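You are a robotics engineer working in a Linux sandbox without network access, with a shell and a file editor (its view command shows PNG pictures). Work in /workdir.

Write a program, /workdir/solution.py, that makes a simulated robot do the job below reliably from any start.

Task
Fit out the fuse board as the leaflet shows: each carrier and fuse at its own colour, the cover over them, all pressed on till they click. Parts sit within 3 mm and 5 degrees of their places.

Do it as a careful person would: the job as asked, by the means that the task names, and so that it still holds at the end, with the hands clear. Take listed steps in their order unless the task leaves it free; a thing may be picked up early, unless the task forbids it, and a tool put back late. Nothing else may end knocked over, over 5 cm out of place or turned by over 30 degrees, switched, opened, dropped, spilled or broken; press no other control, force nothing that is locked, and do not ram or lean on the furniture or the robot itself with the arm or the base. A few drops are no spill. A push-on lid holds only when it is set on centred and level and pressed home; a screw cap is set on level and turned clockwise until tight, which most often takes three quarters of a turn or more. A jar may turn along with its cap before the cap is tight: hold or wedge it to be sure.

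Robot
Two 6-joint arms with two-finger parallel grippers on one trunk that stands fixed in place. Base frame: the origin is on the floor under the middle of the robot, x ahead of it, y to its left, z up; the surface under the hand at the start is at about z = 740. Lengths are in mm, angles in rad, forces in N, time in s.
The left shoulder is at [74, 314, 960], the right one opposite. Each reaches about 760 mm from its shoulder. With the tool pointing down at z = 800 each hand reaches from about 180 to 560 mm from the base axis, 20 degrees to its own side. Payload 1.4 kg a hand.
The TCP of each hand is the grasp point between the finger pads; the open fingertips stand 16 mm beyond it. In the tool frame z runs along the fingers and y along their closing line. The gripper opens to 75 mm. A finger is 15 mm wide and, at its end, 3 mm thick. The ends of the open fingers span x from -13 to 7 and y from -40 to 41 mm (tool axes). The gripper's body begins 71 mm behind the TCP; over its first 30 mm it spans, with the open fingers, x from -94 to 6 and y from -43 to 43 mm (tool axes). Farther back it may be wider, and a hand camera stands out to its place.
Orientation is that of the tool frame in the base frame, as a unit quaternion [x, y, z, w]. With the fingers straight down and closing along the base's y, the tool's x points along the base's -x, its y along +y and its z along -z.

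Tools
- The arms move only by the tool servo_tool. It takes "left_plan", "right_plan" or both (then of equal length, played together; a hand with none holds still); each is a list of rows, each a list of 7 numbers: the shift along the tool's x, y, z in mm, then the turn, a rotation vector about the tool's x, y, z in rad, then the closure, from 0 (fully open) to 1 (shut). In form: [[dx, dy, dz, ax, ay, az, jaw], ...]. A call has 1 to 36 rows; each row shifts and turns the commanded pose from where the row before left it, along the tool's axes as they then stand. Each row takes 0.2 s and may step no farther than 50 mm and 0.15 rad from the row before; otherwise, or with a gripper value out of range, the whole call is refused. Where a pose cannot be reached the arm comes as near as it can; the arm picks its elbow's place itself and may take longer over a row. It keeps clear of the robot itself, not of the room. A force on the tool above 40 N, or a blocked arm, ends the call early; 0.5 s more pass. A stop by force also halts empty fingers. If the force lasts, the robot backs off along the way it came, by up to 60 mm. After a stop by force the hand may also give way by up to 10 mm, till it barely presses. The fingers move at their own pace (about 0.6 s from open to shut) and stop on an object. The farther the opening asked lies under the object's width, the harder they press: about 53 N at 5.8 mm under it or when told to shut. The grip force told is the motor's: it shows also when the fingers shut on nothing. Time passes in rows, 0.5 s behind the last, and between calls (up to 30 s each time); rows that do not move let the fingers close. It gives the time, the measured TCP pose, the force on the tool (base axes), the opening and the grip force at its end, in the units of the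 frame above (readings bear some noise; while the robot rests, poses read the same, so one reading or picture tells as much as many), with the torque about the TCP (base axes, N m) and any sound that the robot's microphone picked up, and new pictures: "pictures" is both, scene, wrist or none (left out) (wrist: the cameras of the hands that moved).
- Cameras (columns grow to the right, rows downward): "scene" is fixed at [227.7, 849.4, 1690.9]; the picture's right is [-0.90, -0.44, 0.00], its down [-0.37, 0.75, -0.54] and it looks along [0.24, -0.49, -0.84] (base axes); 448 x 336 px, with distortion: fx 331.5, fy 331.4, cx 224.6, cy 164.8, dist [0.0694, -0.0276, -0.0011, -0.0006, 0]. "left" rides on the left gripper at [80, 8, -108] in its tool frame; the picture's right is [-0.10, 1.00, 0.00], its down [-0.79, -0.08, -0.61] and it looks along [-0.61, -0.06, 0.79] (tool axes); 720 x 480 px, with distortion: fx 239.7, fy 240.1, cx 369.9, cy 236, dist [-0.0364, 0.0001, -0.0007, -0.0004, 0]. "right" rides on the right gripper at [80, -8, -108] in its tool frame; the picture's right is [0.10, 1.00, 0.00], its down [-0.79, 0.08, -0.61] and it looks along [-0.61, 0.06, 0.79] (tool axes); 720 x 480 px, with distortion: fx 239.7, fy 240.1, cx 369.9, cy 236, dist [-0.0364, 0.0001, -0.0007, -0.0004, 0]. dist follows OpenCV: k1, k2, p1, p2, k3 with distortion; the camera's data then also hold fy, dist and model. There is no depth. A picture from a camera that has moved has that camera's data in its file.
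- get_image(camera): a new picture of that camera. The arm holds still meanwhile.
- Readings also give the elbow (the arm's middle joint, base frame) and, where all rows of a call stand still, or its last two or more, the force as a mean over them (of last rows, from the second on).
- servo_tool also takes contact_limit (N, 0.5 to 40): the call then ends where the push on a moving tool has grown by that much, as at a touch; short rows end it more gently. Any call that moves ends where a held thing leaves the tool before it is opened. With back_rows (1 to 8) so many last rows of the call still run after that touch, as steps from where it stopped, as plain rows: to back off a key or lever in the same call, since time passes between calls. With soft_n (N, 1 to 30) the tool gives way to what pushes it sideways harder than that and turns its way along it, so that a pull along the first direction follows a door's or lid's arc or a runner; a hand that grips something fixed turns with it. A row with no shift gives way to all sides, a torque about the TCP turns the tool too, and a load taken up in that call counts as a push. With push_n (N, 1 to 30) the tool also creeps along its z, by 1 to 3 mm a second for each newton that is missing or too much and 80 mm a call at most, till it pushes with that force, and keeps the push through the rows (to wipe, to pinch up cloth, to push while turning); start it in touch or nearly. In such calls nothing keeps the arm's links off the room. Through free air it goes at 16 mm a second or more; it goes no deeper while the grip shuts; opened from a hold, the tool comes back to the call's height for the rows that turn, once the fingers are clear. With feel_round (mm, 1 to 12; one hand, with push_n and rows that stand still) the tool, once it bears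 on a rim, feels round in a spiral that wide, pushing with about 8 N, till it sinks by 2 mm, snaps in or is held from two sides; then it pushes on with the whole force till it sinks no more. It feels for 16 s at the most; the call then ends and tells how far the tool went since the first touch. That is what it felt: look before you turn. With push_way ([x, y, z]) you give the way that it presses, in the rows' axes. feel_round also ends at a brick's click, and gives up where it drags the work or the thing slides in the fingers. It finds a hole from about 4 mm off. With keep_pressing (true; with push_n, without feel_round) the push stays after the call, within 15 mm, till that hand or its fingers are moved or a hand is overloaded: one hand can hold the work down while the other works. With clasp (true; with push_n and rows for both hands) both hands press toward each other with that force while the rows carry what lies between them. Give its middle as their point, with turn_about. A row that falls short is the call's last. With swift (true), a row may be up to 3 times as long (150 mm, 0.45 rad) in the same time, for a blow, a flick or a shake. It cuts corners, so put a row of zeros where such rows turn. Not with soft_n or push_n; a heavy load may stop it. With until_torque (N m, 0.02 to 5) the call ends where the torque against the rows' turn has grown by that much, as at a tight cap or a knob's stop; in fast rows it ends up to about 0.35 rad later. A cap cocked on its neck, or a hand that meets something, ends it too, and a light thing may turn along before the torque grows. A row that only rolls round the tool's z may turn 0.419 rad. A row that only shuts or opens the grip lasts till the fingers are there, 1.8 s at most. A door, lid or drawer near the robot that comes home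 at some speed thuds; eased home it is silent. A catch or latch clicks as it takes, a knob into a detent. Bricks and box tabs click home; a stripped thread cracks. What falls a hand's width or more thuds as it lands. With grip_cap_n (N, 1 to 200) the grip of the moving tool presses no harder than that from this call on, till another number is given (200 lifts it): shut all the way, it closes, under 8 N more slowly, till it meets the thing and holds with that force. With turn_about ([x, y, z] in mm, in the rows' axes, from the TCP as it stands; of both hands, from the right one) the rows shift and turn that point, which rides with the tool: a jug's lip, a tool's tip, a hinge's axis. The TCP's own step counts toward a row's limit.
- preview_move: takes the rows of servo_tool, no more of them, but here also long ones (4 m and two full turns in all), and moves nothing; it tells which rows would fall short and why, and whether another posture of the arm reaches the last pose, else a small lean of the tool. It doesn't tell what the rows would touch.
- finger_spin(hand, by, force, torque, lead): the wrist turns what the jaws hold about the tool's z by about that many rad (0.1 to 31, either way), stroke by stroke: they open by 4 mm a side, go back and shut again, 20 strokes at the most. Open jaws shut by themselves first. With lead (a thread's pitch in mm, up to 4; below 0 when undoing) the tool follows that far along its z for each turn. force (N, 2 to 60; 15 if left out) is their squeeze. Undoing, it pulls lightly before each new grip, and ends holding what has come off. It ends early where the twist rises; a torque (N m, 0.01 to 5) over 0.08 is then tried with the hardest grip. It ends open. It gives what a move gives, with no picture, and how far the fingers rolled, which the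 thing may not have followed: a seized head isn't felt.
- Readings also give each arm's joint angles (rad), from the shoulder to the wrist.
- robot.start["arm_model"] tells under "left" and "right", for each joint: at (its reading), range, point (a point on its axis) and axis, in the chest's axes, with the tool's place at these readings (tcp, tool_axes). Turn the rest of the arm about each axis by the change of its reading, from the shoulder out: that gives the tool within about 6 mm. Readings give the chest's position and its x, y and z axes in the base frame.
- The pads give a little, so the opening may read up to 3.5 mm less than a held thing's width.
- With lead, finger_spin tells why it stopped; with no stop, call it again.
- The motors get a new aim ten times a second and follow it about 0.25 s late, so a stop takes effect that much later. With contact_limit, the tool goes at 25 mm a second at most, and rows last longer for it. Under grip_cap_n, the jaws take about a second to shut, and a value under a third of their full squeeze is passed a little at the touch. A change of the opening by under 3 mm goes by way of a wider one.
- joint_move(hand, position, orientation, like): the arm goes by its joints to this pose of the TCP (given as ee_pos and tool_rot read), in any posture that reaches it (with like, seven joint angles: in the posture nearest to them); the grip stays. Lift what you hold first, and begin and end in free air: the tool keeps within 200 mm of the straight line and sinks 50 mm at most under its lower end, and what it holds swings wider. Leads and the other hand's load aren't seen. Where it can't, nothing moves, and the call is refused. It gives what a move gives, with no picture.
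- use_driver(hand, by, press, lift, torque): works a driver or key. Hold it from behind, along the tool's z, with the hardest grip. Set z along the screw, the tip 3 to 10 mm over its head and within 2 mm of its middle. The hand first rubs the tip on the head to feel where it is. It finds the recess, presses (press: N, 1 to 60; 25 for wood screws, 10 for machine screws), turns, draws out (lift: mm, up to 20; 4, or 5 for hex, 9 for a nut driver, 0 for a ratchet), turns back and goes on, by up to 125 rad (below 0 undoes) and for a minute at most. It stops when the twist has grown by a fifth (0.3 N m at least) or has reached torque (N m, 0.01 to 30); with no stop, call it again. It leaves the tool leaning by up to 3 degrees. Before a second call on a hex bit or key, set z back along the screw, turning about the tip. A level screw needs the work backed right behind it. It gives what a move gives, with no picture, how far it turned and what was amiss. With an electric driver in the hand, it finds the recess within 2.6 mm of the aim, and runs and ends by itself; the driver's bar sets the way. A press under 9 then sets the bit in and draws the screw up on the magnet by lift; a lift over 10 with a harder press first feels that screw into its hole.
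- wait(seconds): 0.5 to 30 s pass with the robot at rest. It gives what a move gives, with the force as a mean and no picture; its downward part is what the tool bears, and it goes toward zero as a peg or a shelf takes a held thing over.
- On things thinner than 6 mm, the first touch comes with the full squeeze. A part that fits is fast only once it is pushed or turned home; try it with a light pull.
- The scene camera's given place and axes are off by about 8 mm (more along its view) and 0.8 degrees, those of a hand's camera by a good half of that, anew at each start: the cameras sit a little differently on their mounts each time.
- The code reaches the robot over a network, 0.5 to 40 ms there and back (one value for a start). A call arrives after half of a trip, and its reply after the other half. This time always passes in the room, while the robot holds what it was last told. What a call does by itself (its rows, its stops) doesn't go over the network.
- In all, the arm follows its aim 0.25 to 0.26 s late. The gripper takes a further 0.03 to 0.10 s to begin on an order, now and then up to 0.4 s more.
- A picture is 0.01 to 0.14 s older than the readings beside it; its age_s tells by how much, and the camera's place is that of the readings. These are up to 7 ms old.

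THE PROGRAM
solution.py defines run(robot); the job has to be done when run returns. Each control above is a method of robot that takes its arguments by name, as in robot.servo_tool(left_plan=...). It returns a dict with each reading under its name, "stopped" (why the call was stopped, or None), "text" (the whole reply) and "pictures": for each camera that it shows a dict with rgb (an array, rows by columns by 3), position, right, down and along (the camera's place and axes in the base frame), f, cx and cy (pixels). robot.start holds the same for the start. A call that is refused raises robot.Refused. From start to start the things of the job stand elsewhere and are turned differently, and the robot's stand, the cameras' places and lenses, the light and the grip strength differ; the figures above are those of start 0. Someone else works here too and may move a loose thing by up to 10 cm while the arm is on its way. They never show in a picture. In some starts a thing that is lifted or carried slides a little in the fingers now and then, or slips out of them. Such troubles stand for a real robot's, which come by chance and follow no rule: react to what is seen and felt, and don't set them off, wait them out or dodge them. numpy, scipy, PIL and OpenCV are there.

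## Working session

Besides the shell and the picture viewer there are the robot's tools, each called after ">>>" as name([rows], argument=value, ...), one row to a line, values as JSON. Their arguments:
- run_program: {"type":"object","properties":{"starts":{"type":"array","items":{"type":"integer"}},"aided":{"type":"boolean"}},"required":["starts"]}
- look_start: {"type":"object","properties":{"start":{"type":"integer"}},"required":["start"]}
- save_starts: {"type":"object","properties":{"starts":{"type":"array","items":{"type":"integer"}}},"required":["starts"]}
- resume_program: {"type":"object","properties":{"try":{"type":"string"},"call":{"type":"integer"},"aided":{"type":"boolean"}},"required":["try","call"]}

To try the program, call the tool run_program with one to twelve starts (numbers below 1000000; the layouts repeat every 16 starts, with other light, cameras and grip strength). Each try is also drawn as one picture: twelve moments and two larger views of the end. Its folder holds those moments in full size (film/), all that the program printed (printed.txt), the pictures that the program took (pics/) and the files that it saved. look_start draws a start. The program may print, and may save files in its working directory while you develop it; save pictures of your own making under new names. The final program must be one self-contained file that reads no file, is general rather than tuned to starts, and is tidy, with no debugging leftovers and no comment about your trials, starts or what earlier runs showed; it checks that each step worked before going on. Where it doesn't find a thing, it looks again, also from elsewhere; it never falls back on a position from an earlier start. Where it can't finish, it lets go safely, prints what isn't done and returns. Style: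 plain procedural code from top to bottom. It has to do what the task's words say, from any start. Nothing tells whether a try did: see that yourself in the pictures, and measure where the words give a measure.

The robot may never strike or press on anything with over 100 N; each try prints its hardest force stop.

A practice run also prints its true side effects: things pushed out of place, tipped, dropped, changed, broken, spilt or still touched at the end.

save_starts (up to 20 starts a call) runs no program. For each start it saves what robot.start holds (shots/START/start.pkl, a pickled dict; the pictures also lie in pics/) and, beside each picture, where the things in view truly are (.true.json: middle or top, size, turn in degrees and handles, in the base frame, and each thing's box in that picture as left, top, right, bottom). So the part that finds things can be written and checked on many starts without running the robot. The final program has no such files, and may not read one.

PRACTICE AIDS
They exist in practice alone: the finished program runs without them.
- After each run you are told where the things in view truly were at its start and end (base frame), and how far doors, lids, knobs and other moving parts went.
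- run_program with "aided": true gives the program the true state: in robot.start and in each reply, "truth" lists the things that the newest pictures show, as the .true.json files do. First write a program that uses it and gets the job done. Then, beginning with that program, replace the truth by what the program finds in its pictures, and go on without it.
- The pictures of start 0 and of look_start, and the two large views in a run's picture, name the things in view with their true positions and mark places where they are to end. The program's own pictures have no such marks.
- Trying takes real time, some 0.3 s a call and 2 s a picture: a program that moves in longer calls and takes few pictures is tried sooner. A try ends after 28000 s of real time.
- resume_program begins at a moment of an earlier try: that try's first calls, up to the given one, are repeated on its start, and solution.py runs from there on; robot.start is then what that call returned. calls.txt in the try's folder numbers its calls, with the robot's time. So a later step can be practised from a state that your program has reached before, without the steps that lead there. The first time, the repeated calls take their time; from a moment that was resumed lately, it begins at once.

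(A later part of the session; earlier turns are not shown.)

```bash
cd /workdir && cat p/07*.py p/08*.py
```

```text
# ---------------------------------------------------------------- the parts

def new_part(kind, colour, body, metal=(), rests=(), seat=(0, 0, 0)):
    """A part's frame lies in the middle of its body, x along it and z up as it is to be seated.

    metal lists the corners of boxes that stand out from the body. Each rest is a way the part can
    lie on a level surface: its turn about x and about y, and the height of its middle.
    """
    hull = ConvexHull(body)
    bare_ends = (kind == "fuse") & (abs(hull.equations[:, 0]) > 0.9)
    return SimpleNamespace(kind=kind, colour=colour, name=kind if kind == "cover" else f"{colour} {kind}",
                           hull=hull, painted=~bare_ends, half=body.max(0), rests=rests,
                           metal=[box(np.eye(4), *np.sort(corners, 0)) for corners in metal],
                           seat=pose(seat, Z * np.pi / 2 * (kind != "cover")), pose=None, tumbled=False, seated=False)


def rings(*profile):
    angles = np.arange(20) * np.pi / 10
    return np.array([(radius * np.cos(a), radius * np.sin(a), height) for radius, height in profile for a in angles])


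def new_carrier(index):
    rounding = unit(CORNERS[1:] + 1) * 2.5
    body = (CORNERS[:, None] * ([31.5, 10.5, 4.5] + rounding)).reshape(-1, 3)
    pin = 16 + 3 * index
    one_end = np.array([[(17, -8, 7), (23, 8, 12)], [(17, 7.5, 10), (23, 10.3, 20)], [(17, -10.3, 10), (23, -7.5, 20)],
                        [(26.7, -5, 7), (28.5, 5, 17)], [(pin - 2, -2, -21), (pin + 2, 2, -7)]])
    rests = [(0, 0, 21), (np.pi / 2, 0, 13), (0.87, 0, 14), (np.pi, 0, 20), (0, 0, 7)]
    return new_part("carrier", COLOURS[index], body, [*one_end, *one_end * [-1, 1, 1]], rests,
                    (BLOCK_X[index], 0, BLOCK_TOP + 7))


def new_fuse(index):
    caps = [[(14.7 * side, -6.3, -6.3), (25.5 * side, 6.3, 6.3)] for side in (-1, 1)]
    return new_part("fuse", COLOURS[index], rings((6.5, -14.7), (6.5, 14.7))[:, ::-1], caps, [(0, 0, 7), (0, 0, 3)],
                    (BLOCK_X[index], 0, 64))


def new_cover():
    return new_part("cover", "brown", CORNERS * [102, 42, 30], [[(-12, -12, 30), (12, 12, 56)]], [(0, 0, 30)],
                    (0, 0, PLATE_TOP + 30))


KNOB = new_part("knob", "brown", rings((11.5, 30), (14, 42), (14, 53), (11, 56)))


def mark(part):
    """The middle of what is coloured on a part, in its frame."""
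    return 44.0 * Z * (part.kind == "cover")


def part_boxes(part, T):
    return [(T, part.half)] + [(T @ middle, half) for middle, half in part.metal]


def part_outline(part, eye):
    """Points and directions round what the eye, given in the part's frame, sees of its body."""
    hull = part.hull
    seen = part.painted & (hull.equations @ np.r_[eye, 1] > 0)
    face, corner = np.nonzero(seen[:, None] & ~seen[hull.neighbors])
    if not len(face):
        return np.zeros((2, 0, 3))
    start, end, inner = (hull.points[hull.simplices[face, (corner + i) % 3]] for i in (1, 2, 0))
    ways = unit(end - start) * np.sign((np.cross(end - start, inner - start) * (eye - start)).sum(1))[:, None]
    reached = np.r_[0, np.cumsum(length(end - start))]
    steps = np.linspace(0, reached[-1], 50 + int(reached[-1] / 6), endpoint=False)
    share, edge = np.modf(np.interp(steps, reached, range(len(reached))))
    edge = edge.astype(int)
    return start[edge] + share[:, None] * (end - start)[edge], ways[edge]


def fit_part(view, part, T, spread, reach):
    """Edge fit of a part that is at most so many mm from T."""
    def outline(T):
        eye = (inverse(T) @ view.camera)[:3, 3]
        points, ways = part_outline(part, eye)
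        keep = in_sight(view, apply(T, points))
        if part.kind != "fuse":
            keep &= ~behind(points, eye, [(middle, half + 0.8) for middle, half in part.metal])
        return points[keep], ways[keep]

    def paint_begins(profiles):
        hue = np.cos(np.radians(TINTS[part.colour][0] - np.array([0, 120, 240])))
        richness = 100 * (profiles @ hue) / (profiles.mean(2) + 20)
        painted = np.pad(has_tint(profiles, part.colour, shade=True), ((0, 0), (5, 5)), "edge")
        change = np.gradient(richness, axis=1) + 30 * any_edge(np.log(profiles + 30))
        return change * cv2.blur(0.3 + (painted[:, 10:] & ~painted[:, :-10]), (5, 1))

    def faint_edge(profiles):
        change = np.gradient(profiles, axis=1)
        change = cv2.blur(change / np.sqrt(1 + length(change) / 2)[..., None], (1, 7))
        greening = cv2.blur(change @ [-1.0, 1.5, -0.5], (3, 1))
        return length(change) + 3 * greening * (part.kind == "cover")

    if part.kind == "cover":
        knob = fit_part(view, KNOB, T, spread, reach)
        if knob.share > 0.4:
            T, spread = knob.pose, knob.spread + doubt(0.7, 0)
    pixels = reach * view.focal[0] / length(T[:3, 3] - view.camera[:3, 3])
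    reaches = np.round(np.geomspace(max(pixels, 3), 3, 4))
    if part.kind in ("cover", "holder"):
        return fit_edges(view, T, spread, outline, reaches, faint_edge, faintest=0.8, bleed=0.3)
    return fit_edges(view, T, spread, outline, reaches, paint_begins, bleed=1.0)


def likeness(view, part, poses):
    """For poses at about one place: how well the part's paint and brass overlap those in the picture."""
    middle = apply(poses, part.hull.points).mean((0, 1))
    zoom = length(middle - view.camera[:3, 3]) / view.focal[0]
    corner = project(view, middle) - 60 / zoom
    window = corner + grid((0, 120), (0, 120), 0, 1)[..., :2] / zoom
    rgb, clear = sample(view.rgb, window), sample(clear_mask(view), window) > 0.99
    paint = has_tint(rgb, part.colour, glare=True)
    brass = (has_tint(rgb, "brass") | has_tint(rgb, "yellow", glare=True) & ~has_tint(rgb, "yellow")) & (part.kind == "carrier")
    paint, brass = (cv2.dilate(np.uint8(mask), cv2.getStructuringElement(1, (3, 3))) > 0 for mask in (paint, brass))
    solids = [part.hull.points] + [apply(middle, CORNERS * half) for middle, half in part.metal]
    centres = np.array([solid.mean(0) for solid in solids])
    roots = np.clip(centres, -part.half, part.half)
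    corners = [np.int32((project(view, apply(poses, solid)) - corner) * zoom * 8) for solid in solids]
    scores = []
    for i, eye in enumerate((inverse(poses) @ view.camera)[:, :3, 3]):
        drawn = np.zeros((120, 120), np.uint8)
        for j in np.argsort(((centres - roots) * (eye - roots)).sum(1)):
            cv2.fillConvexPoly(drawn, cv2.convexHull(corners[j][i]), 2 * (part.kind == "carrier") if j else 1, 8, 3)
        near = cv2.dilate(drawn, np.ones((15, 15), np.uint8)) > 0
        agreed = (drawn == 1) & paint | (drawn == 2) & brass
        scores.append((agreed & clear).sum() / (30 + (((drawn > 0) | near & (paint | brass)) & clear).sum()))
    return np.array(scores)


def rest_guesses(part, pixel, view, solids):
    """Poses in which a part seen at a pixel lies level on the table or on a solid, with how odd each would be."""
    around = (on_level(view, pixel, 25 + mark(part)[2]) + 15 * CORNERS) * [1, 1, 0] + 5 * Z
    grounds = set(np.max([(T[2, 3] + half[2]) * (distance(around, [(T, half)]) < 0)
                          for T, half in solids if half[2] < 20], 0))
    for ground, (roll, pitch, height) in itertools.product(grounds, part.rests):
        if ground + height < part.rests[1 if part.kind == "carrier" else 0][2]:
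            continue
        middle = on_level(view, pixel, ground + height + mark(part)[2])[0] - mark(part)
        headings = np.arange(0, np.pi * (2 if roll % np.pi or pitch else 1), np.pi / 20)
        poses = pose(middle, np.outer(headings, Z)) @ pose(turn=(roll, pitch, 0))
        if part.kind != "cover":
            poses = [best_shifted(view, part, poses[likeness(view, part, poses).argmax()])]
        for T in poses:
            yield T, 0.06 * sum([bool(roll or pitch), roll > 2, ground > 0 and height > part.half[2]])


def tumbled_guesses(part, pixel, views, solids):
    """The likeliest poses, of any slant, in which a part seen at a pixel of the last view leans on something."""
    rolls = (0, 0.4, 0.85, 1.25, 1.6, 2.1, 2.6, np.pi) if part.kind == "carrier" else (0,)
    angles = list(itertools.product(np.arange(24) * np.pi / 12, np.arange(-3, 4) * 0.33, rolls))
    turns = Rotation.from_euler("ZYX", angles).as_rotvec()
    core = np.outer(np.linspace(-0.8, 0.8, 5), part.half * X)
    corners = np.vstack([apply(T, CORNERS * half) for T, half in part_boxes(part, np.eye(4))])
    for height in range(10, 75, 9):
        poses = pose(on_level(views[-1], pixel, height), turns)
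        sunk, floating = (room(poses, np.c_[points, np.zeros(len(points))], solids) for points in (core, corners))
        poses = poses[(sunk > 0) & (floating < 3)]
        if len(poses):
            poses = poses[np.argsort(likeness(views[-1], part, poses) + 0.03 * poses[:, 2, 2])[-10:]]
            scores = [sum(likeness(view, part, best_shifted(view, part, T)[None])[0] for view in views) for T in poses]
            for T in poses[np.argsort(scores)[-3:]]:
                yield T, 0.09 - 0.03 * T[2, 2]


def best_shifted(view, part, T):
    poses = pose(grid((-6, 7), (-6, 7), 0, 3).reshape(-1, 3)) @ T
    return poses[likeness(view, part, poses).argmax()]


def weigh_guess(part, T, oddness, views, solids, tumbled=False):
    """Fit a guessed pose to the views, the last one last, and score how well they bear it out."""
    axes = np.kron(np.eye(2), T[:3, :3])
    spread = doubt((6, 6, 1.5), 0.15) if tumbled else doubt((6, 6, 1), (0.01, 0.01, 0.2))
    fit, scores = SimpleNamespace(pose=T, spread=axes.T @ spread @ axes), []
    for view in [views[-1], *views]:
        blur = doubt(0.3 + 0.004 * length(T[:3, 3] - view.camera[:3, 3]), 0.004)
        if part.kind == "cover":
            fit = fit_part(view, part, fit.pose.copy(), fit.spread + blur, 8)
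            scores.append(likeness(view, KNOB, fit.pose[None])[0] ** 0.5 * fit.share)
        else:
            fit = fit_part(view, part, best_shifted(view, part, fit.pose), fit.spread + blur, 4)
            scores.append(likeness(view, part, fit.pose[None])[0] ** 0.7 * fit.share ** 0.3)
    fit.score = np.mean(scores[1:]) - oddness - 0.01 * abs(fit.pose[2, 3] - T[2, 3])
    fit.pose[:3, 3] = on_level(views[-1], project(views[-1], fit.pose[:3, 3]), T[2, 3])[0]
    fit.tumbled = tumbled
    fit.score -= 0.2 * (distance(apply(fit.pose, CORNERS * part.half / 2), solids).min() < -1)
    return fit


# ---------------------------------------------------------------- what else stands on the table

TABLE = grid((130, 950), (-520, 920), 0, 4)
LEAFLET_LEAN = 0.47
PLATFORM = box(np.eye(4), (-200, -390, -100), (170, 390, 110))      # what the arms are mounted on


def fixtures(world):
    board = [] if world.board is None else board_boxes(world.board)
    return [PLATFORM] + board + world.leaflet + [(holder.pose, holder.half) for holder in world.holders]


def obstacles(world, *ignored):
    """Boxes for all that is known to stand on the table."""
    ignored = [*ignored, *(arm.load for arm in world.arms)]
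    return fixtures(world) + [piece for part in world.parts if part.pose is not None
                              and not any(part is other for other in ignored) for piece in part_boxes(part, part.pose)]


def nearest_views(views, place):
    """The views that cover a place, the nearest last."""
    return sorted([view for view in views if in_sight(view, place[None])[0]],
                  key=lambda view: -length(view.camera[:3, 3] - place))


def track(view, part, reach, scope=0):
    """Refine the pose of a resting thing, from starts within scope. Gives the share of its outline that is seen."""
    axes = np.kron(np.eye(2), part.pose[:3, :3])
    grazing = 1 / (unit(view.camera[:3, 3] - part.pose[:3, 3])[2] ** 2 + 0.05)
    spread = axes.T @ doubt((reach / 2, reach / 2, 0.12 * grazing), (0.0015 * grazing, 0.0015 * grazing, reach / 150)) @ axes
    starts = pose(grid((-scope, scope + 1), (-scope, scope + 1), 0, 7).reshape(-1, 3)) @ part.pose
    fit = max((fit_part(view, part, start, spread, reach) for start in starts),
              key=lambda fit: fit.share - 0.005 * length(fit.pose[:3, 3] - part.pose[:3, 3]))
    dbg('   track %.2f'%fit.share,as_vector(inverse(part.pose)@fit.pose)*DEG) if part.kind!='holder' else 0  #D
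    if fit.share > 0.38:
        part.pose = fit.pose
    return fit.share


def mean_over(views, images, points):
    """The mean of what the images, one for each view, show at these points; near views count most."""
    total = sum(sample(np.dstack([image * clear_mask(view), clear_mask(view)]), project(view, points))
                * (500 / length(points - view.camera[:3, 3])[..., None]) ** 4 for view, image in zip(views, images))
    return total[..., 0] / (total[..., 1] + 0.03)


def longest_run(flags):
    """The stretch of a row of shares in which they are most often above a half."""
    sums = np.r_[0, np.cumsum(flags - 0.5)]
    return slice(*np.unravel_index(np.triu(sums - sums[:, None]).argmax(), (len(sums),) * 2))


def find_table(views):
    """A tall box over the table top, which is grey from its front edge on."""
    greys = [(view.rgb.min(2) > 0.85 * view.rgb.max(2)) & (view.rgb.min(2) > 0.5 * TABLE_GREY) for view in views]
    bare = mean_over(views, greys, TABLE)
    front = longest_run(bare[abs(TABLE[:, 0, 1] - 400) < 300].mean(0)).start
    corners = TABLE[longest_run(bare[:, front:front + 30].mean(1)), front:]
    return box(np.eye(4), corners[0, 0] - 500 * Z, corners[-1, -1] + 500 * Z)


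def find_holders(world, views):
    """The two wooden holders: oblongs of their sizes that are more colourful than the table."""
    richness = [1 - view.rgb.min(2) / (view.rgb.max(2) + 1) for view in views]
    coloured, wooden = (mean_over(views, [np.interp(image, (0.12, 0.24, 0.42, 0.5), (0, 1, 1, vivid)) for image in richness],
                                  TABLE + 12 * Z) * (distance(TABLE, [world.table]) < -8) for vivid in (0.8, 0))
    for half in np.array([(100, 37.5, 7), (115, 42.5, 11)]):
        coloured[distance(TABLE, fixtures(world)) < 12] = 0
        matches = []
        for heading in np.radians(np.arange(0, 180, 3)):
            beyond = (abs(apply(pose(turn=-Z * heading), grid((-136, 137), (-136, 137), 0, 4))) - half)[..., :2]
            inner, ring = np.clip(0.5 - beyond.max(2) / 4, 0, 1), np.clip(2 - abs(beyond.max(2) - 8) / 4, 0, 1)
            inside, ends, sides = (cv2.filter2D(np.float32(image), -1, area / area.sum(), borderType=1) for image, area in
                                   ((coloured, inner), (wooden, ring * beyond.argmin(2)), (wooden, ring * beyond.argmax(2))))
            match = inside - 0.5 * ends - 0.4 * sides
            matches.append((match.max(), heading, *TABLE.reshape(-1, 3)[match.argmax(), :2]))
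        score, heading, x, y = max(matches)
        fits = []
        for shift in (0, -15, 15, -30, 30):
            holder = new_part("holder", "wood", CORNERS * half)
            holder.pose = pose((x, y, half[2]), Z * heading) @ pose(X * shift)
            shares = [track(view, holder, 10) for view in nearest_views(views, holder.pose[:3, 3])[-3:]]
            holder.pose = levelled(holder.pose, half[2])
            fits.append((sum(shares), holder))
        if score > 0.45:
            world.holders.append(max(fits, key=lambda fit: fit[0])[1])


def find_leaflet(arms, views):
    """A box for the leaning leaflet: the sheet on which both hands' cameras see the same print."""
    cells = np.array([grid((480, 1080), (-300, 780), z, 6) for z in range(40, 260, 8)])
    agreement = 1
    for arm in arms:
        own = [view for view in views if view.arm is arm]
        greys = [view.rgb.min(2) for view in own]
        details = [cv2.GaussianBlur(grey, (0, 0), 1.5) - cv2.GaussianBlur(grey, (0, 0), 6) for grey in greys]
        agreement = agreement * mean_over(own, np.clip(details, -25, 25), cells)
    matches = []
    for heading in np.radians(np.arange(-39, 40, 3)):
        T = pose((0, 240, 0), Z * heading)
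        feet = apply(T, grid((450, 1000), (-700, 700), 0, 6))
        sheet = sum(sample(layer, (feet + T[:3, 0] * z * np.tan(LEAFLET_LEAN) - cells[0, 0, 0])[..., :2] / 6)
                    for layer, z in zip(agreement, cells[:, 0, 0, 2]))
        match = cv2.GaussianBlur(cv2.blur(sheet, (1, 70)), (1, 31), 5)
        matches.append((match.max(), heading, *feet.reshape(-1, 3)[match.argmax()]))
    _, heading, *foot = max(matches)
    T = pose(foot, Z * heading)
    return [box(T @ pose(turn=Y * LEAFLET_LEAN), (-3, -230, 0), (60, 230, 300)), box(T, (70, -230, 0), (200, 230, 140))]


def search_part(world, part, views):
    """Look for a part all over the table. Its pose is None if the views do not show it."""
    marks = apply(world.board, MARKS[[i for i in range(8) if COLOURS[i % 4] == part.colour]])
    others = [piece for other in world.parts if other is not part and other.kind != "cover"
              and other.pose is not None for piece in part_boxes(other, other.pose)]
    decoys = [(T, half + 4) for T, half in others + world.leaflet] + [(pose(place), np.array([21, 21, 4])) for place in marks]
    least, most = {"carrier": (300, 4000), "fuse": (60, 900), "cover": (300, 1400)}[part.kind]
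    height, places, fits = part.rests[0][2] + mark(part)[2] + 4, [], []
    for view in views:
        pixels, areas = patches(view, part.colour)
        for pixel, area in zip(pixels, areas):
            place = on_level(view, pixel, height)[0]
            way = (place - view.camera[:3, 3]) @ view.camera[:3, :3]
            if (least < area * way[2] ** 3 / length(way) / view.focal.prod() < most
                    and distance(place, [world.table]) < 0
                    and not behind(on_level(view, pixel, height - 25), view.camera[:3, 3], decoys)[0]):
                places.append((length(way) - area / 100, place, view, pixel))
    tried, solids = [], fixtures(world)
    for _, place, view, pixel in sorted(places, key=lambda entry: entry[0]):
        if len(tried) < 8 and all(length(place - other) > 25 for other in tried):
            tried.append(place)
            eye = view.camera[:3, 3]
            pair = [other for other in nearest_views(views, place) if length(other.camera[:3, 3] - eye) > 40][-1:] + [view]
            fits += [(weigh_guess(part, *guess, pair, solids), pixel, pair)
                     for guess in rest_guesses(part, pixel, view, solids)]
    part.pose = None
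    if fits:
        best, pixel, pair = max(fits, key=lambda entry: entry[0].score)
        search_part.level = best.score  #D
        if best.score < 0.65 and part.kind != "cover":
            best = max([best] + [weigh_guess(part, *guess, pair, solids, tumbled=True) for guess in
                                 tumbled_guesses(part, pixel, pair, solids + others)], key=lambda fit: fit.score)
        search_part.fits = [best]+[f[0] for f in fits]  #D
        part.pose, part.tumbled = best.pose if best.score > 0.33 else None, best.tumbled
```

```bash
cd /workdir && cat p/09*.py p/10*.py
```

```text
# ---------------------------------------------------------------- planning

# Balls (x, y, z, radius) round the hand's camera, its bracket, the motor, the wrist and the finger rails.
HAND = np.array([(86, 0, -116, 23), (55, 0, -117, 12), (25, 0, -117, 12), (-44, 0, -105, 40), (-44, 0, -160, 55),
                 *((x, y, -76, 16) for x in (-6, -32, -57, -83) for y in (-33, -11, 11, 33))], float)
PAD = np.array([0.0, 0.0, 10.0])        # the point between the fingers at which parts are held
HALF_TURNS = pose(turn=[(0, 0, 0), (0, 0, np.pi)])
LIFT = 50.0
RELAY_COST = 2.0


def finger_balls(gap):
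    """Points all over the fingers."""
    z = np.array([16, 11, 6, 0, -8, -18, -30, -41, -52, -63])
    backs = np.interp(-z, (-16, 0, 52), (-5.3, -21, -95))
    thicknesses = np.interp(-z, -FINGER_OUTLINE[5:, 2], FINGER_OUTLINE[5:, 1] + 1.5)
    return np.array([(x, side * (gap / 2 + y), height, 0) for height, back, thickness in zip(z, backs, thicknesses)
                     for x in np.linspace(back, 5.5, 3 - int(back / 25)) for y in (0, thickness) for side in (-1, 1)])


def part_balls(part, T):
    """Points all over the underside of a part."""
    low = min(middle[2, 3] - half[2] for middle, half in part_boxes(part, np.eye(4)))
    points = [(x * part.half[0], y * part.half[1], low) for x in np.linspace(-1, 1, 9) for y in (-1, 0, 1)]
    return np.c_[apply(T, np.multiply(points, [1.8 if part.kind == "fuse" else 1, 1, 1])), np.zeros(len(points))]


def room(poses, balls, boxes):
    """How near the balls come to the table or to a box at each pose."""
    middles = apply(poses, balls[:, :3])
    return (np.minimum(distance(middles, boxes), middles[..., 2]) - balls[:, 3]).min(-1)


def opening_for(width):
    return min(width + 18, 75)


def holds_for(part):
    """The ways to hold a part: tool poses in its frame, its widths between the pads, and how awkward they are."""
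    if part.kind == "cover":
        ways = [(heading, (0, 0, 44), 28, 0) for heading in np.arange(12) * np.pi / 12]
    elif part.kind == "fuse":
        ground = -7 if part.pose[2, 3] < 10 else -3
        ways = [(0, (0, 0, ground), 13.5, 0), (0, (-4, 0, ground), 13.5, 0.1), (np.pi / 2, (0, 0, ground), 51, 1)]
    else:
        ways = [(0, (x, 0, 3.3), 26, (x / 15) ** 2) for x in (0, -10, 10, -24, 24)]
        ways += [(np.pi / 2, (0, 0, 2.5), 68, 0.8)] + [(np.pi / 2, (x, 0, 15.5), 11.5, 3) for x in (-22.7, 22.7)]
    holds = []
    for (heading, place, width, cost), lean in itertools.product(ways, np.radians(np.arange(-72, 73, 6))):
        on_tiptoe = (6 * np.cos(lean) + 5.4 * abs(np.sin(lean))) * (part.kind == "fuse")
        holds.append((pose(place + Z * on_tiptoe, Z * heading) @ pose(turn=Y * (np.pi - lean)) @ pose(-PAD),
                      width, cost + lean ** 2))
    return [np.array(column) for column in zip(*holds)]


def strain(arm, poses, boxes, widths=None):
    """How near each tool pose is to the arm's limits or to a collision; infinite where it cannot be taken."""
    q = joints_for(arm, poses)
    ease = np.minimum(slack(q), slack(joints_for(arm, backed(poses, LIFT))) + 0.02)
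    stretch = np.interp(q[..., 2] - STRETCHED, (-0.5, 0, 0.08, 0.25), (8, 3, 0.5, 0))
    free = np.zeros(ease.shape)
    free[ease > 0] = room(poses[ease > 0], HAND, boxes)
    for width in () if widths is None else np.unique(widths):
        chosen = (free > 0) & (widths == width)
        free[chosen] *= room(poses[chosen], finger_balls(opening_for(width)), boxes) > -1
    return np.where(free > 0, stretch + 0.08 / (abs(ease) + 0.04) + 5 / (abs(free) + 3), np.inf)


def pick_variants(part):
    """Turns of the part that leave it as it is or that the closing fingers undo, with their costs."""
    turns = [(0, 0, 0), (0.2, 0, 0), (-0.2, 0, 0)]
    if part.kind == "carrier" and (part.pose[2, 3] < 25 or part.pose[2, 2] < 0.98):
        turns = list(itertools.product((0, -0.2, 0.2, -0.4, 0.4), [0], (0, -0.25, 0.25, -0.5, 0.5)))
    elif part.kind != "fuse":
        turns = turns[:1]
    return (pose(turn=turns)[:, None] @ HALF_TURNS).reshape(-1, 4, 4), np.repeat(8 * length(np.array(turns)), 2)


def seat_variants(part):
    """The equally good poses of a seated part in the board's frame, with their costs."""
    rolls = np.radians(np.arange(-40, 41, 8)) if part.kind == "fuse" else np.zeros(1)
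    return (part.seat @ pose(turn=np.outer(rolls, X))[:, None] @ HALF_TURNS).reshape(-1, 4, 4), np.repeat(1.5 * abs(rolls), 2)


def free_spots(world, part):
    """Upright poses of a part on bare table, with costs for being near the edge or other things."""
    places = grid((230, 600), (-160, 620), part.rests[0][2], 35).reshape(-1, 1, 3)
    spots = pose(places, np.outer(np.arange(12) * np.pi / 6, Z)).reshape(-1, 4, 4)
    outline = apply(raised(spots, 10), part_balls(part, np.eye(4))[:, :3])
    margin = np.minimum(distance(outline, obstacles(world, part)), -0.6 * distance(outline, [world.table])).min(1)
    return spots[margin > 12], 15 / margin[margin > 12]


def plan_step(world, part):
    """The first grasp and its goal on the easiest way to the seat, by way of up to two stops on the table."""
    boxes = obstacles(world, part)
    holds, widths, awkwardness = holds_for(part)
    variants, variant_costs = pick_variants(part)
    seats, seat_costs = seat_variants(part)
    picks = [strain(arm, part.pose @ variants[:, None] @ holds, boxes, widths) + variant_costs[:, None] + awkwardness
             for arm in world.arms]
    ends = np.array([1.5 * strain(arm, world.board @ seats[:, None] @ holds, boxes, widths) + seat_costs[:, None]
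                     + 0.5 * awkwardness for arm in world.arms])
    ends[..., (widths < 12) | (widths > 20) & (part.kind == "fuse")] = np.inf
    totals = np.min(picks, 1, keepdims=True) + ends
    if totals.min() > RELAY_COST + 1.5 or part.tumbled:
        spots, spot_costs = free_spots(world, part)
        stops = np.array([strain(arm, spots[:, None] @ holds, boxes) for arm in world.arms])
        onward = ends
        for _ in range(2):
            rest = (stops + awkwardness + onward.min(1, keepdims=True)).min((0, 2), initial=np.inf)
            onward = np.concatenate([ends, stops + (rest + spot_costs + RELAY_COST)[:, None]], 1)
        totals = np.min(picks, 1, keepdims=True) + onward
        totals[:, :len(seats) * part.tumbled] = np.inf
    if totals.min() == np.inf:
        return plan_pinch(world, part)
    side, goal, hold = np.unravel_index(totals.argmin(), totals.shape)
    return SimpleNamespace(arm=world.arms[side], hold=holds[hold], width=widths[hold],
                           cost=totals.min(),  #D
                           variant=variants[picks[side][:, hold].argmin()],
                           seat=seats[goal] if goal < len(seats) else None,
                           spot=spots[goal - len(seats)] if goal >= len(seats) else None, square=True)


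def pointing(arm, places, leans, rolls):
    """Tool poses at places, with the fingers leant away from the shoulder and rolled."""
    outward = places - arm.base[:3, 3]
    return (pose(places, np.multiply.outer(np.arctan2(outward[..., 1], outward[..., 0]), Z))
            @ pose(turn=np.outer(np.pi - leans, Y)) @ pose(turn=np.outer(rolls, Z)))


def plan_pinch(world, part):
    """A pinch of any slant across a part that offers no square grasp, by which to bring it to a better place."""
    arm = min(world.arms, key=lambda arm: length(part.pose[:3, 3] - arm.base[:3, 3]))
    width, end = {"carrier": (29, 26), "fuse": (13.5, 19), "cover": (28, 0)}[part.kind]
    choices = np.array(list(itertools.product((0, -end, end), (0, 3, 6, 9), np.arange(-0.4, 1.4, 0.08),
                                              np.arange(-1.9, 2, 0.19))))
    places = apply(part.pose, mark(part) + np.outer(choices[:, 0], X)) + np.outer(choices[:, 1], Z)
    poses = pointing(arm, places, *choices[:, 2:].T) @ pose(-PAD)
    holds = inverse(part.pose) @ poses
    costs = (strain(arm, poses, obstacles(world), np.full(len(poses), width)) + abs(choices) @ [0.03, 0.15, 0.5, 0]
             + 8 * holds[:, 0, 1] ** 2 * bool(end))
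    if costs.min() == np.inf:
        raise Trouble("no grasp is within reach")
    return SimpleNamespace(arm=arm, hold=holds[costs.argmin()], width=width, variant=np.eye(4), seat=None, spot=None,
                           cost=costs.min(), choice=choices[costs.argmin()],  #D
                           square=False)


# ---------------------------------------------------------------- getting about and looking

TUCKED = np.array([0, -0.45, 1.75, 1.3, 0, 0])      # drawn in, with the camera overlooking the table
PARKING = {"left": 0.7, "right": -0.3}
OUTLOOKS = {"left": (0.9, 0.3, -0.2, -0.7), "right": (-0.1, 0.4, 0.9)}


def tucked(swing):
    return np.r_[swing, TUCKED[1:]]


def eased_path(arm, stops):
    """Joint values, a row each, through these stops, with a gentle start and end."""
    spans = np.maximum(abs(np.diff(stops, axis=0)).max(1) / 0.11,
                       length(np.diff(tool_at(arm, stops)[:, :3, 3], axis=0)) / 35)
    reached = np.r_[0, np.cumsum(spans + 1e-6)]
    steps = (1 - np.cos(np.linspace(0, np.pi, int(1.5 * reached[-1]) + 4)[1:])) / 2 * reached[-1]
    return np.stack([np.interp(steps, reached, joint) for joint in stops.T], 1)


def travel(world, arm, goal, gap=None):
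    """Go to these joints, drawing the arm in on the way as far as it takes to clear everything."""
    for other in world.arms:
        if other is not arm and not other.parked:
            park(world, other)
    arm.parked = False
    balls = np.vstack([HAND, finger_balls(max(arm.gap, gap or 0))] + ([part_balls(arm.load, arm.grip)] if arm.load else []))
    for share in (0, 0.05, 0.1, 0.2, 0.35, 0.6, 1):
        path = eased_path(arm, np.array([arm.q, *(q + share * (tucked(q[0]) - q) for q in (arm.q, goal)), goal]))
        free = room(tool_at(arm, path), balls, obstacles(world))
        if free.min() > min(20, free[0] - 2, free[-1] - 2):
            break
    if not follow(arm, path, gap=gap):
        raise Trouble("it slipped out of the fingers" if arm.load and not holding(arm) else "the arm was stopped on its way")


def park(world, arm):
    if not arm.parked:
        arm.parked = True
        travel(world, arm, tucked(PARKING[arm.name]))
        arm.parked = True


def look(arm):
    """A view from the hand camera, once the arm has come to rest."""
    for _ in range(5):
        before = arm.q
        play(arm, [arm.aim], picture=True)
        if abs(arm.q - before).max() < 0.0015:
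            break
    return new_view(arm, arm.reply["pictures"][arm.name])


def look_at(world, arm, place, away, roll, lean=0.0):
    """A view with the fingers pointing at a place, as nearly as may be from so far away, so rolled and leant."""
    choices = np.array(list(itertools.product(away + np.arange(0, 400, 20), roll * np.array([1, 0.7, 0.4, 0]),
                                              np.arange(0, 1.25, 0.1))))
    poses = pointing(arm, place, choices[:, 2], choices[:, 1]) @ pose(np.outer(choices[:, 0], -Z))
    q = joints_for(arm, poses)
    usable = (slack(q) > 0.03) & (q[:, 2] > 0.7) & (room(poses, np.r_[HAND, finger_balls(75)[::7]], obstacles(world)) > 30)
    costs = np.where(usable, abs(choices - [away, roll, lean]) @ [0.01, 1.5, 0.7], np.inf)
    goal = q[costs.argmin()] if usable.any() else tucked(np.arctan2(*(place - arm.base[:3, 3])[1::-1]))
    travel(world, arm, goal, 75)
    return look(arm)


def look_around(world, offset=0.0):
    """Views of the whole table from both hands."""
    views = []
    for arm in world.arms:
        for swing in OUTLOOKS[arm.name]:
            travel(world, arm, tucked(swing) + offset * np.array([0.5, 1, -0.5, 0, 0, 1]), 75)
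            views.append(look(arm))
    return views


def board_sightings(views):
    """The views that show the board, each with the board's pose as its camera has it."""
    for view in views:
        fit = search_board(view)
        if fit:
            view.board, view.spread = inverse(view.camera) @ fit.pose, fit.spread
            yield view


def get_bearings(world):
    """Calibrate the cameras and the arms, and find the table and all that is on it."""
    for arm in world.arms:
        follow(arm, eased_path(arm, np.array([arm.q, tucked(arm.q[0]), tucked(PARKING[arm.name])])), gap=75)
        arm.parked = True
    views = look_around(world)
    for arm in world.arms:
        calibrate_camera(arm, [view for view in views if view.arm is arm])
    sightings = list(board_sightings(views)) or list(board_sightings(look_around(world, 0.25)))
    if not sightings:
        raise Trouble("the board is not to be seen")
    for arm in [*world.arms[::-1], None]:
        calibrate(world, sightings)
        for view in views:
            view.camera = tool_at(view.arm, view.q) @ view.arm.mount
        world.table, world.leaflet = find_table(views), find_leaflet(world.arms, views)
        if arm:
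            sightings += board_sightings([look_at(world, arm, world.board[:3, 3] + 30 * Z, *stance)
                                          for stance in ((170, 0, 0.6), (130, -1.2, 0.2), (120, 0, 0), (130, 1.2, 0.2))])
    find_things(world, views)


def find_things(world, views):
    """Find the holders and all parts that are not yet seated."""
    world.holders = []
    find_holders(world, views)
    loose = [part for part in world.parts if not part.seated]
    for part in loose:
        part.pose = None
    for part in loose:
        search_part(world, part, views)


def move_board(world, T):
    """Note where the board stands now, with all that is seated on it."""
    if length(as_vector(inverse(world.board) @ levelled(T, 0)) * [1, 1, 1, 100, 100, 100]) > 6:
        world.board = levelled(T, 0)
    for part in world.parts:
        if part.seated:
            part.pose = world.board @ part.seat


def survey(world):
    """Look over the whole table afresh, from other places than last time."""
    world.surveys += 1
    views = look_around(world, 0.12 * (world.surveys % 3))
    fits = [search_board(view, seated_boxes(world)) for view in views]
    if any(fits):
        move_board(world, max(filter(None, fits), key=lambda fit: fit.hits).pose)
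    find_things(world, views)


def seated_boxes(world):
    return [piece for part in world.parts if part.seated and part.kind != "cover" for piece in part_boxes(part, part.pose)]


def inspect(world, part):
    """Find a part's pose from two close views."""
    if part.pose is None:
        raise Trouble("it is not to be seen")
    place = apply(part.pose, [mark(part)])[0]
    arm = min(world.arms, key=lambda arm: length(place - arm.base[:3, 3]) + 100 * arm.parked)
    rolls = sorted((-0.8, 0.8), key=lambda roll: abs(roll - arm.q[5]))
    search_part(world, part, [look_at(world, arm, place, 100, roll) for roll in rolls])
    if part.pose is None:
        raise Trouble("it is no longer where it was")
```

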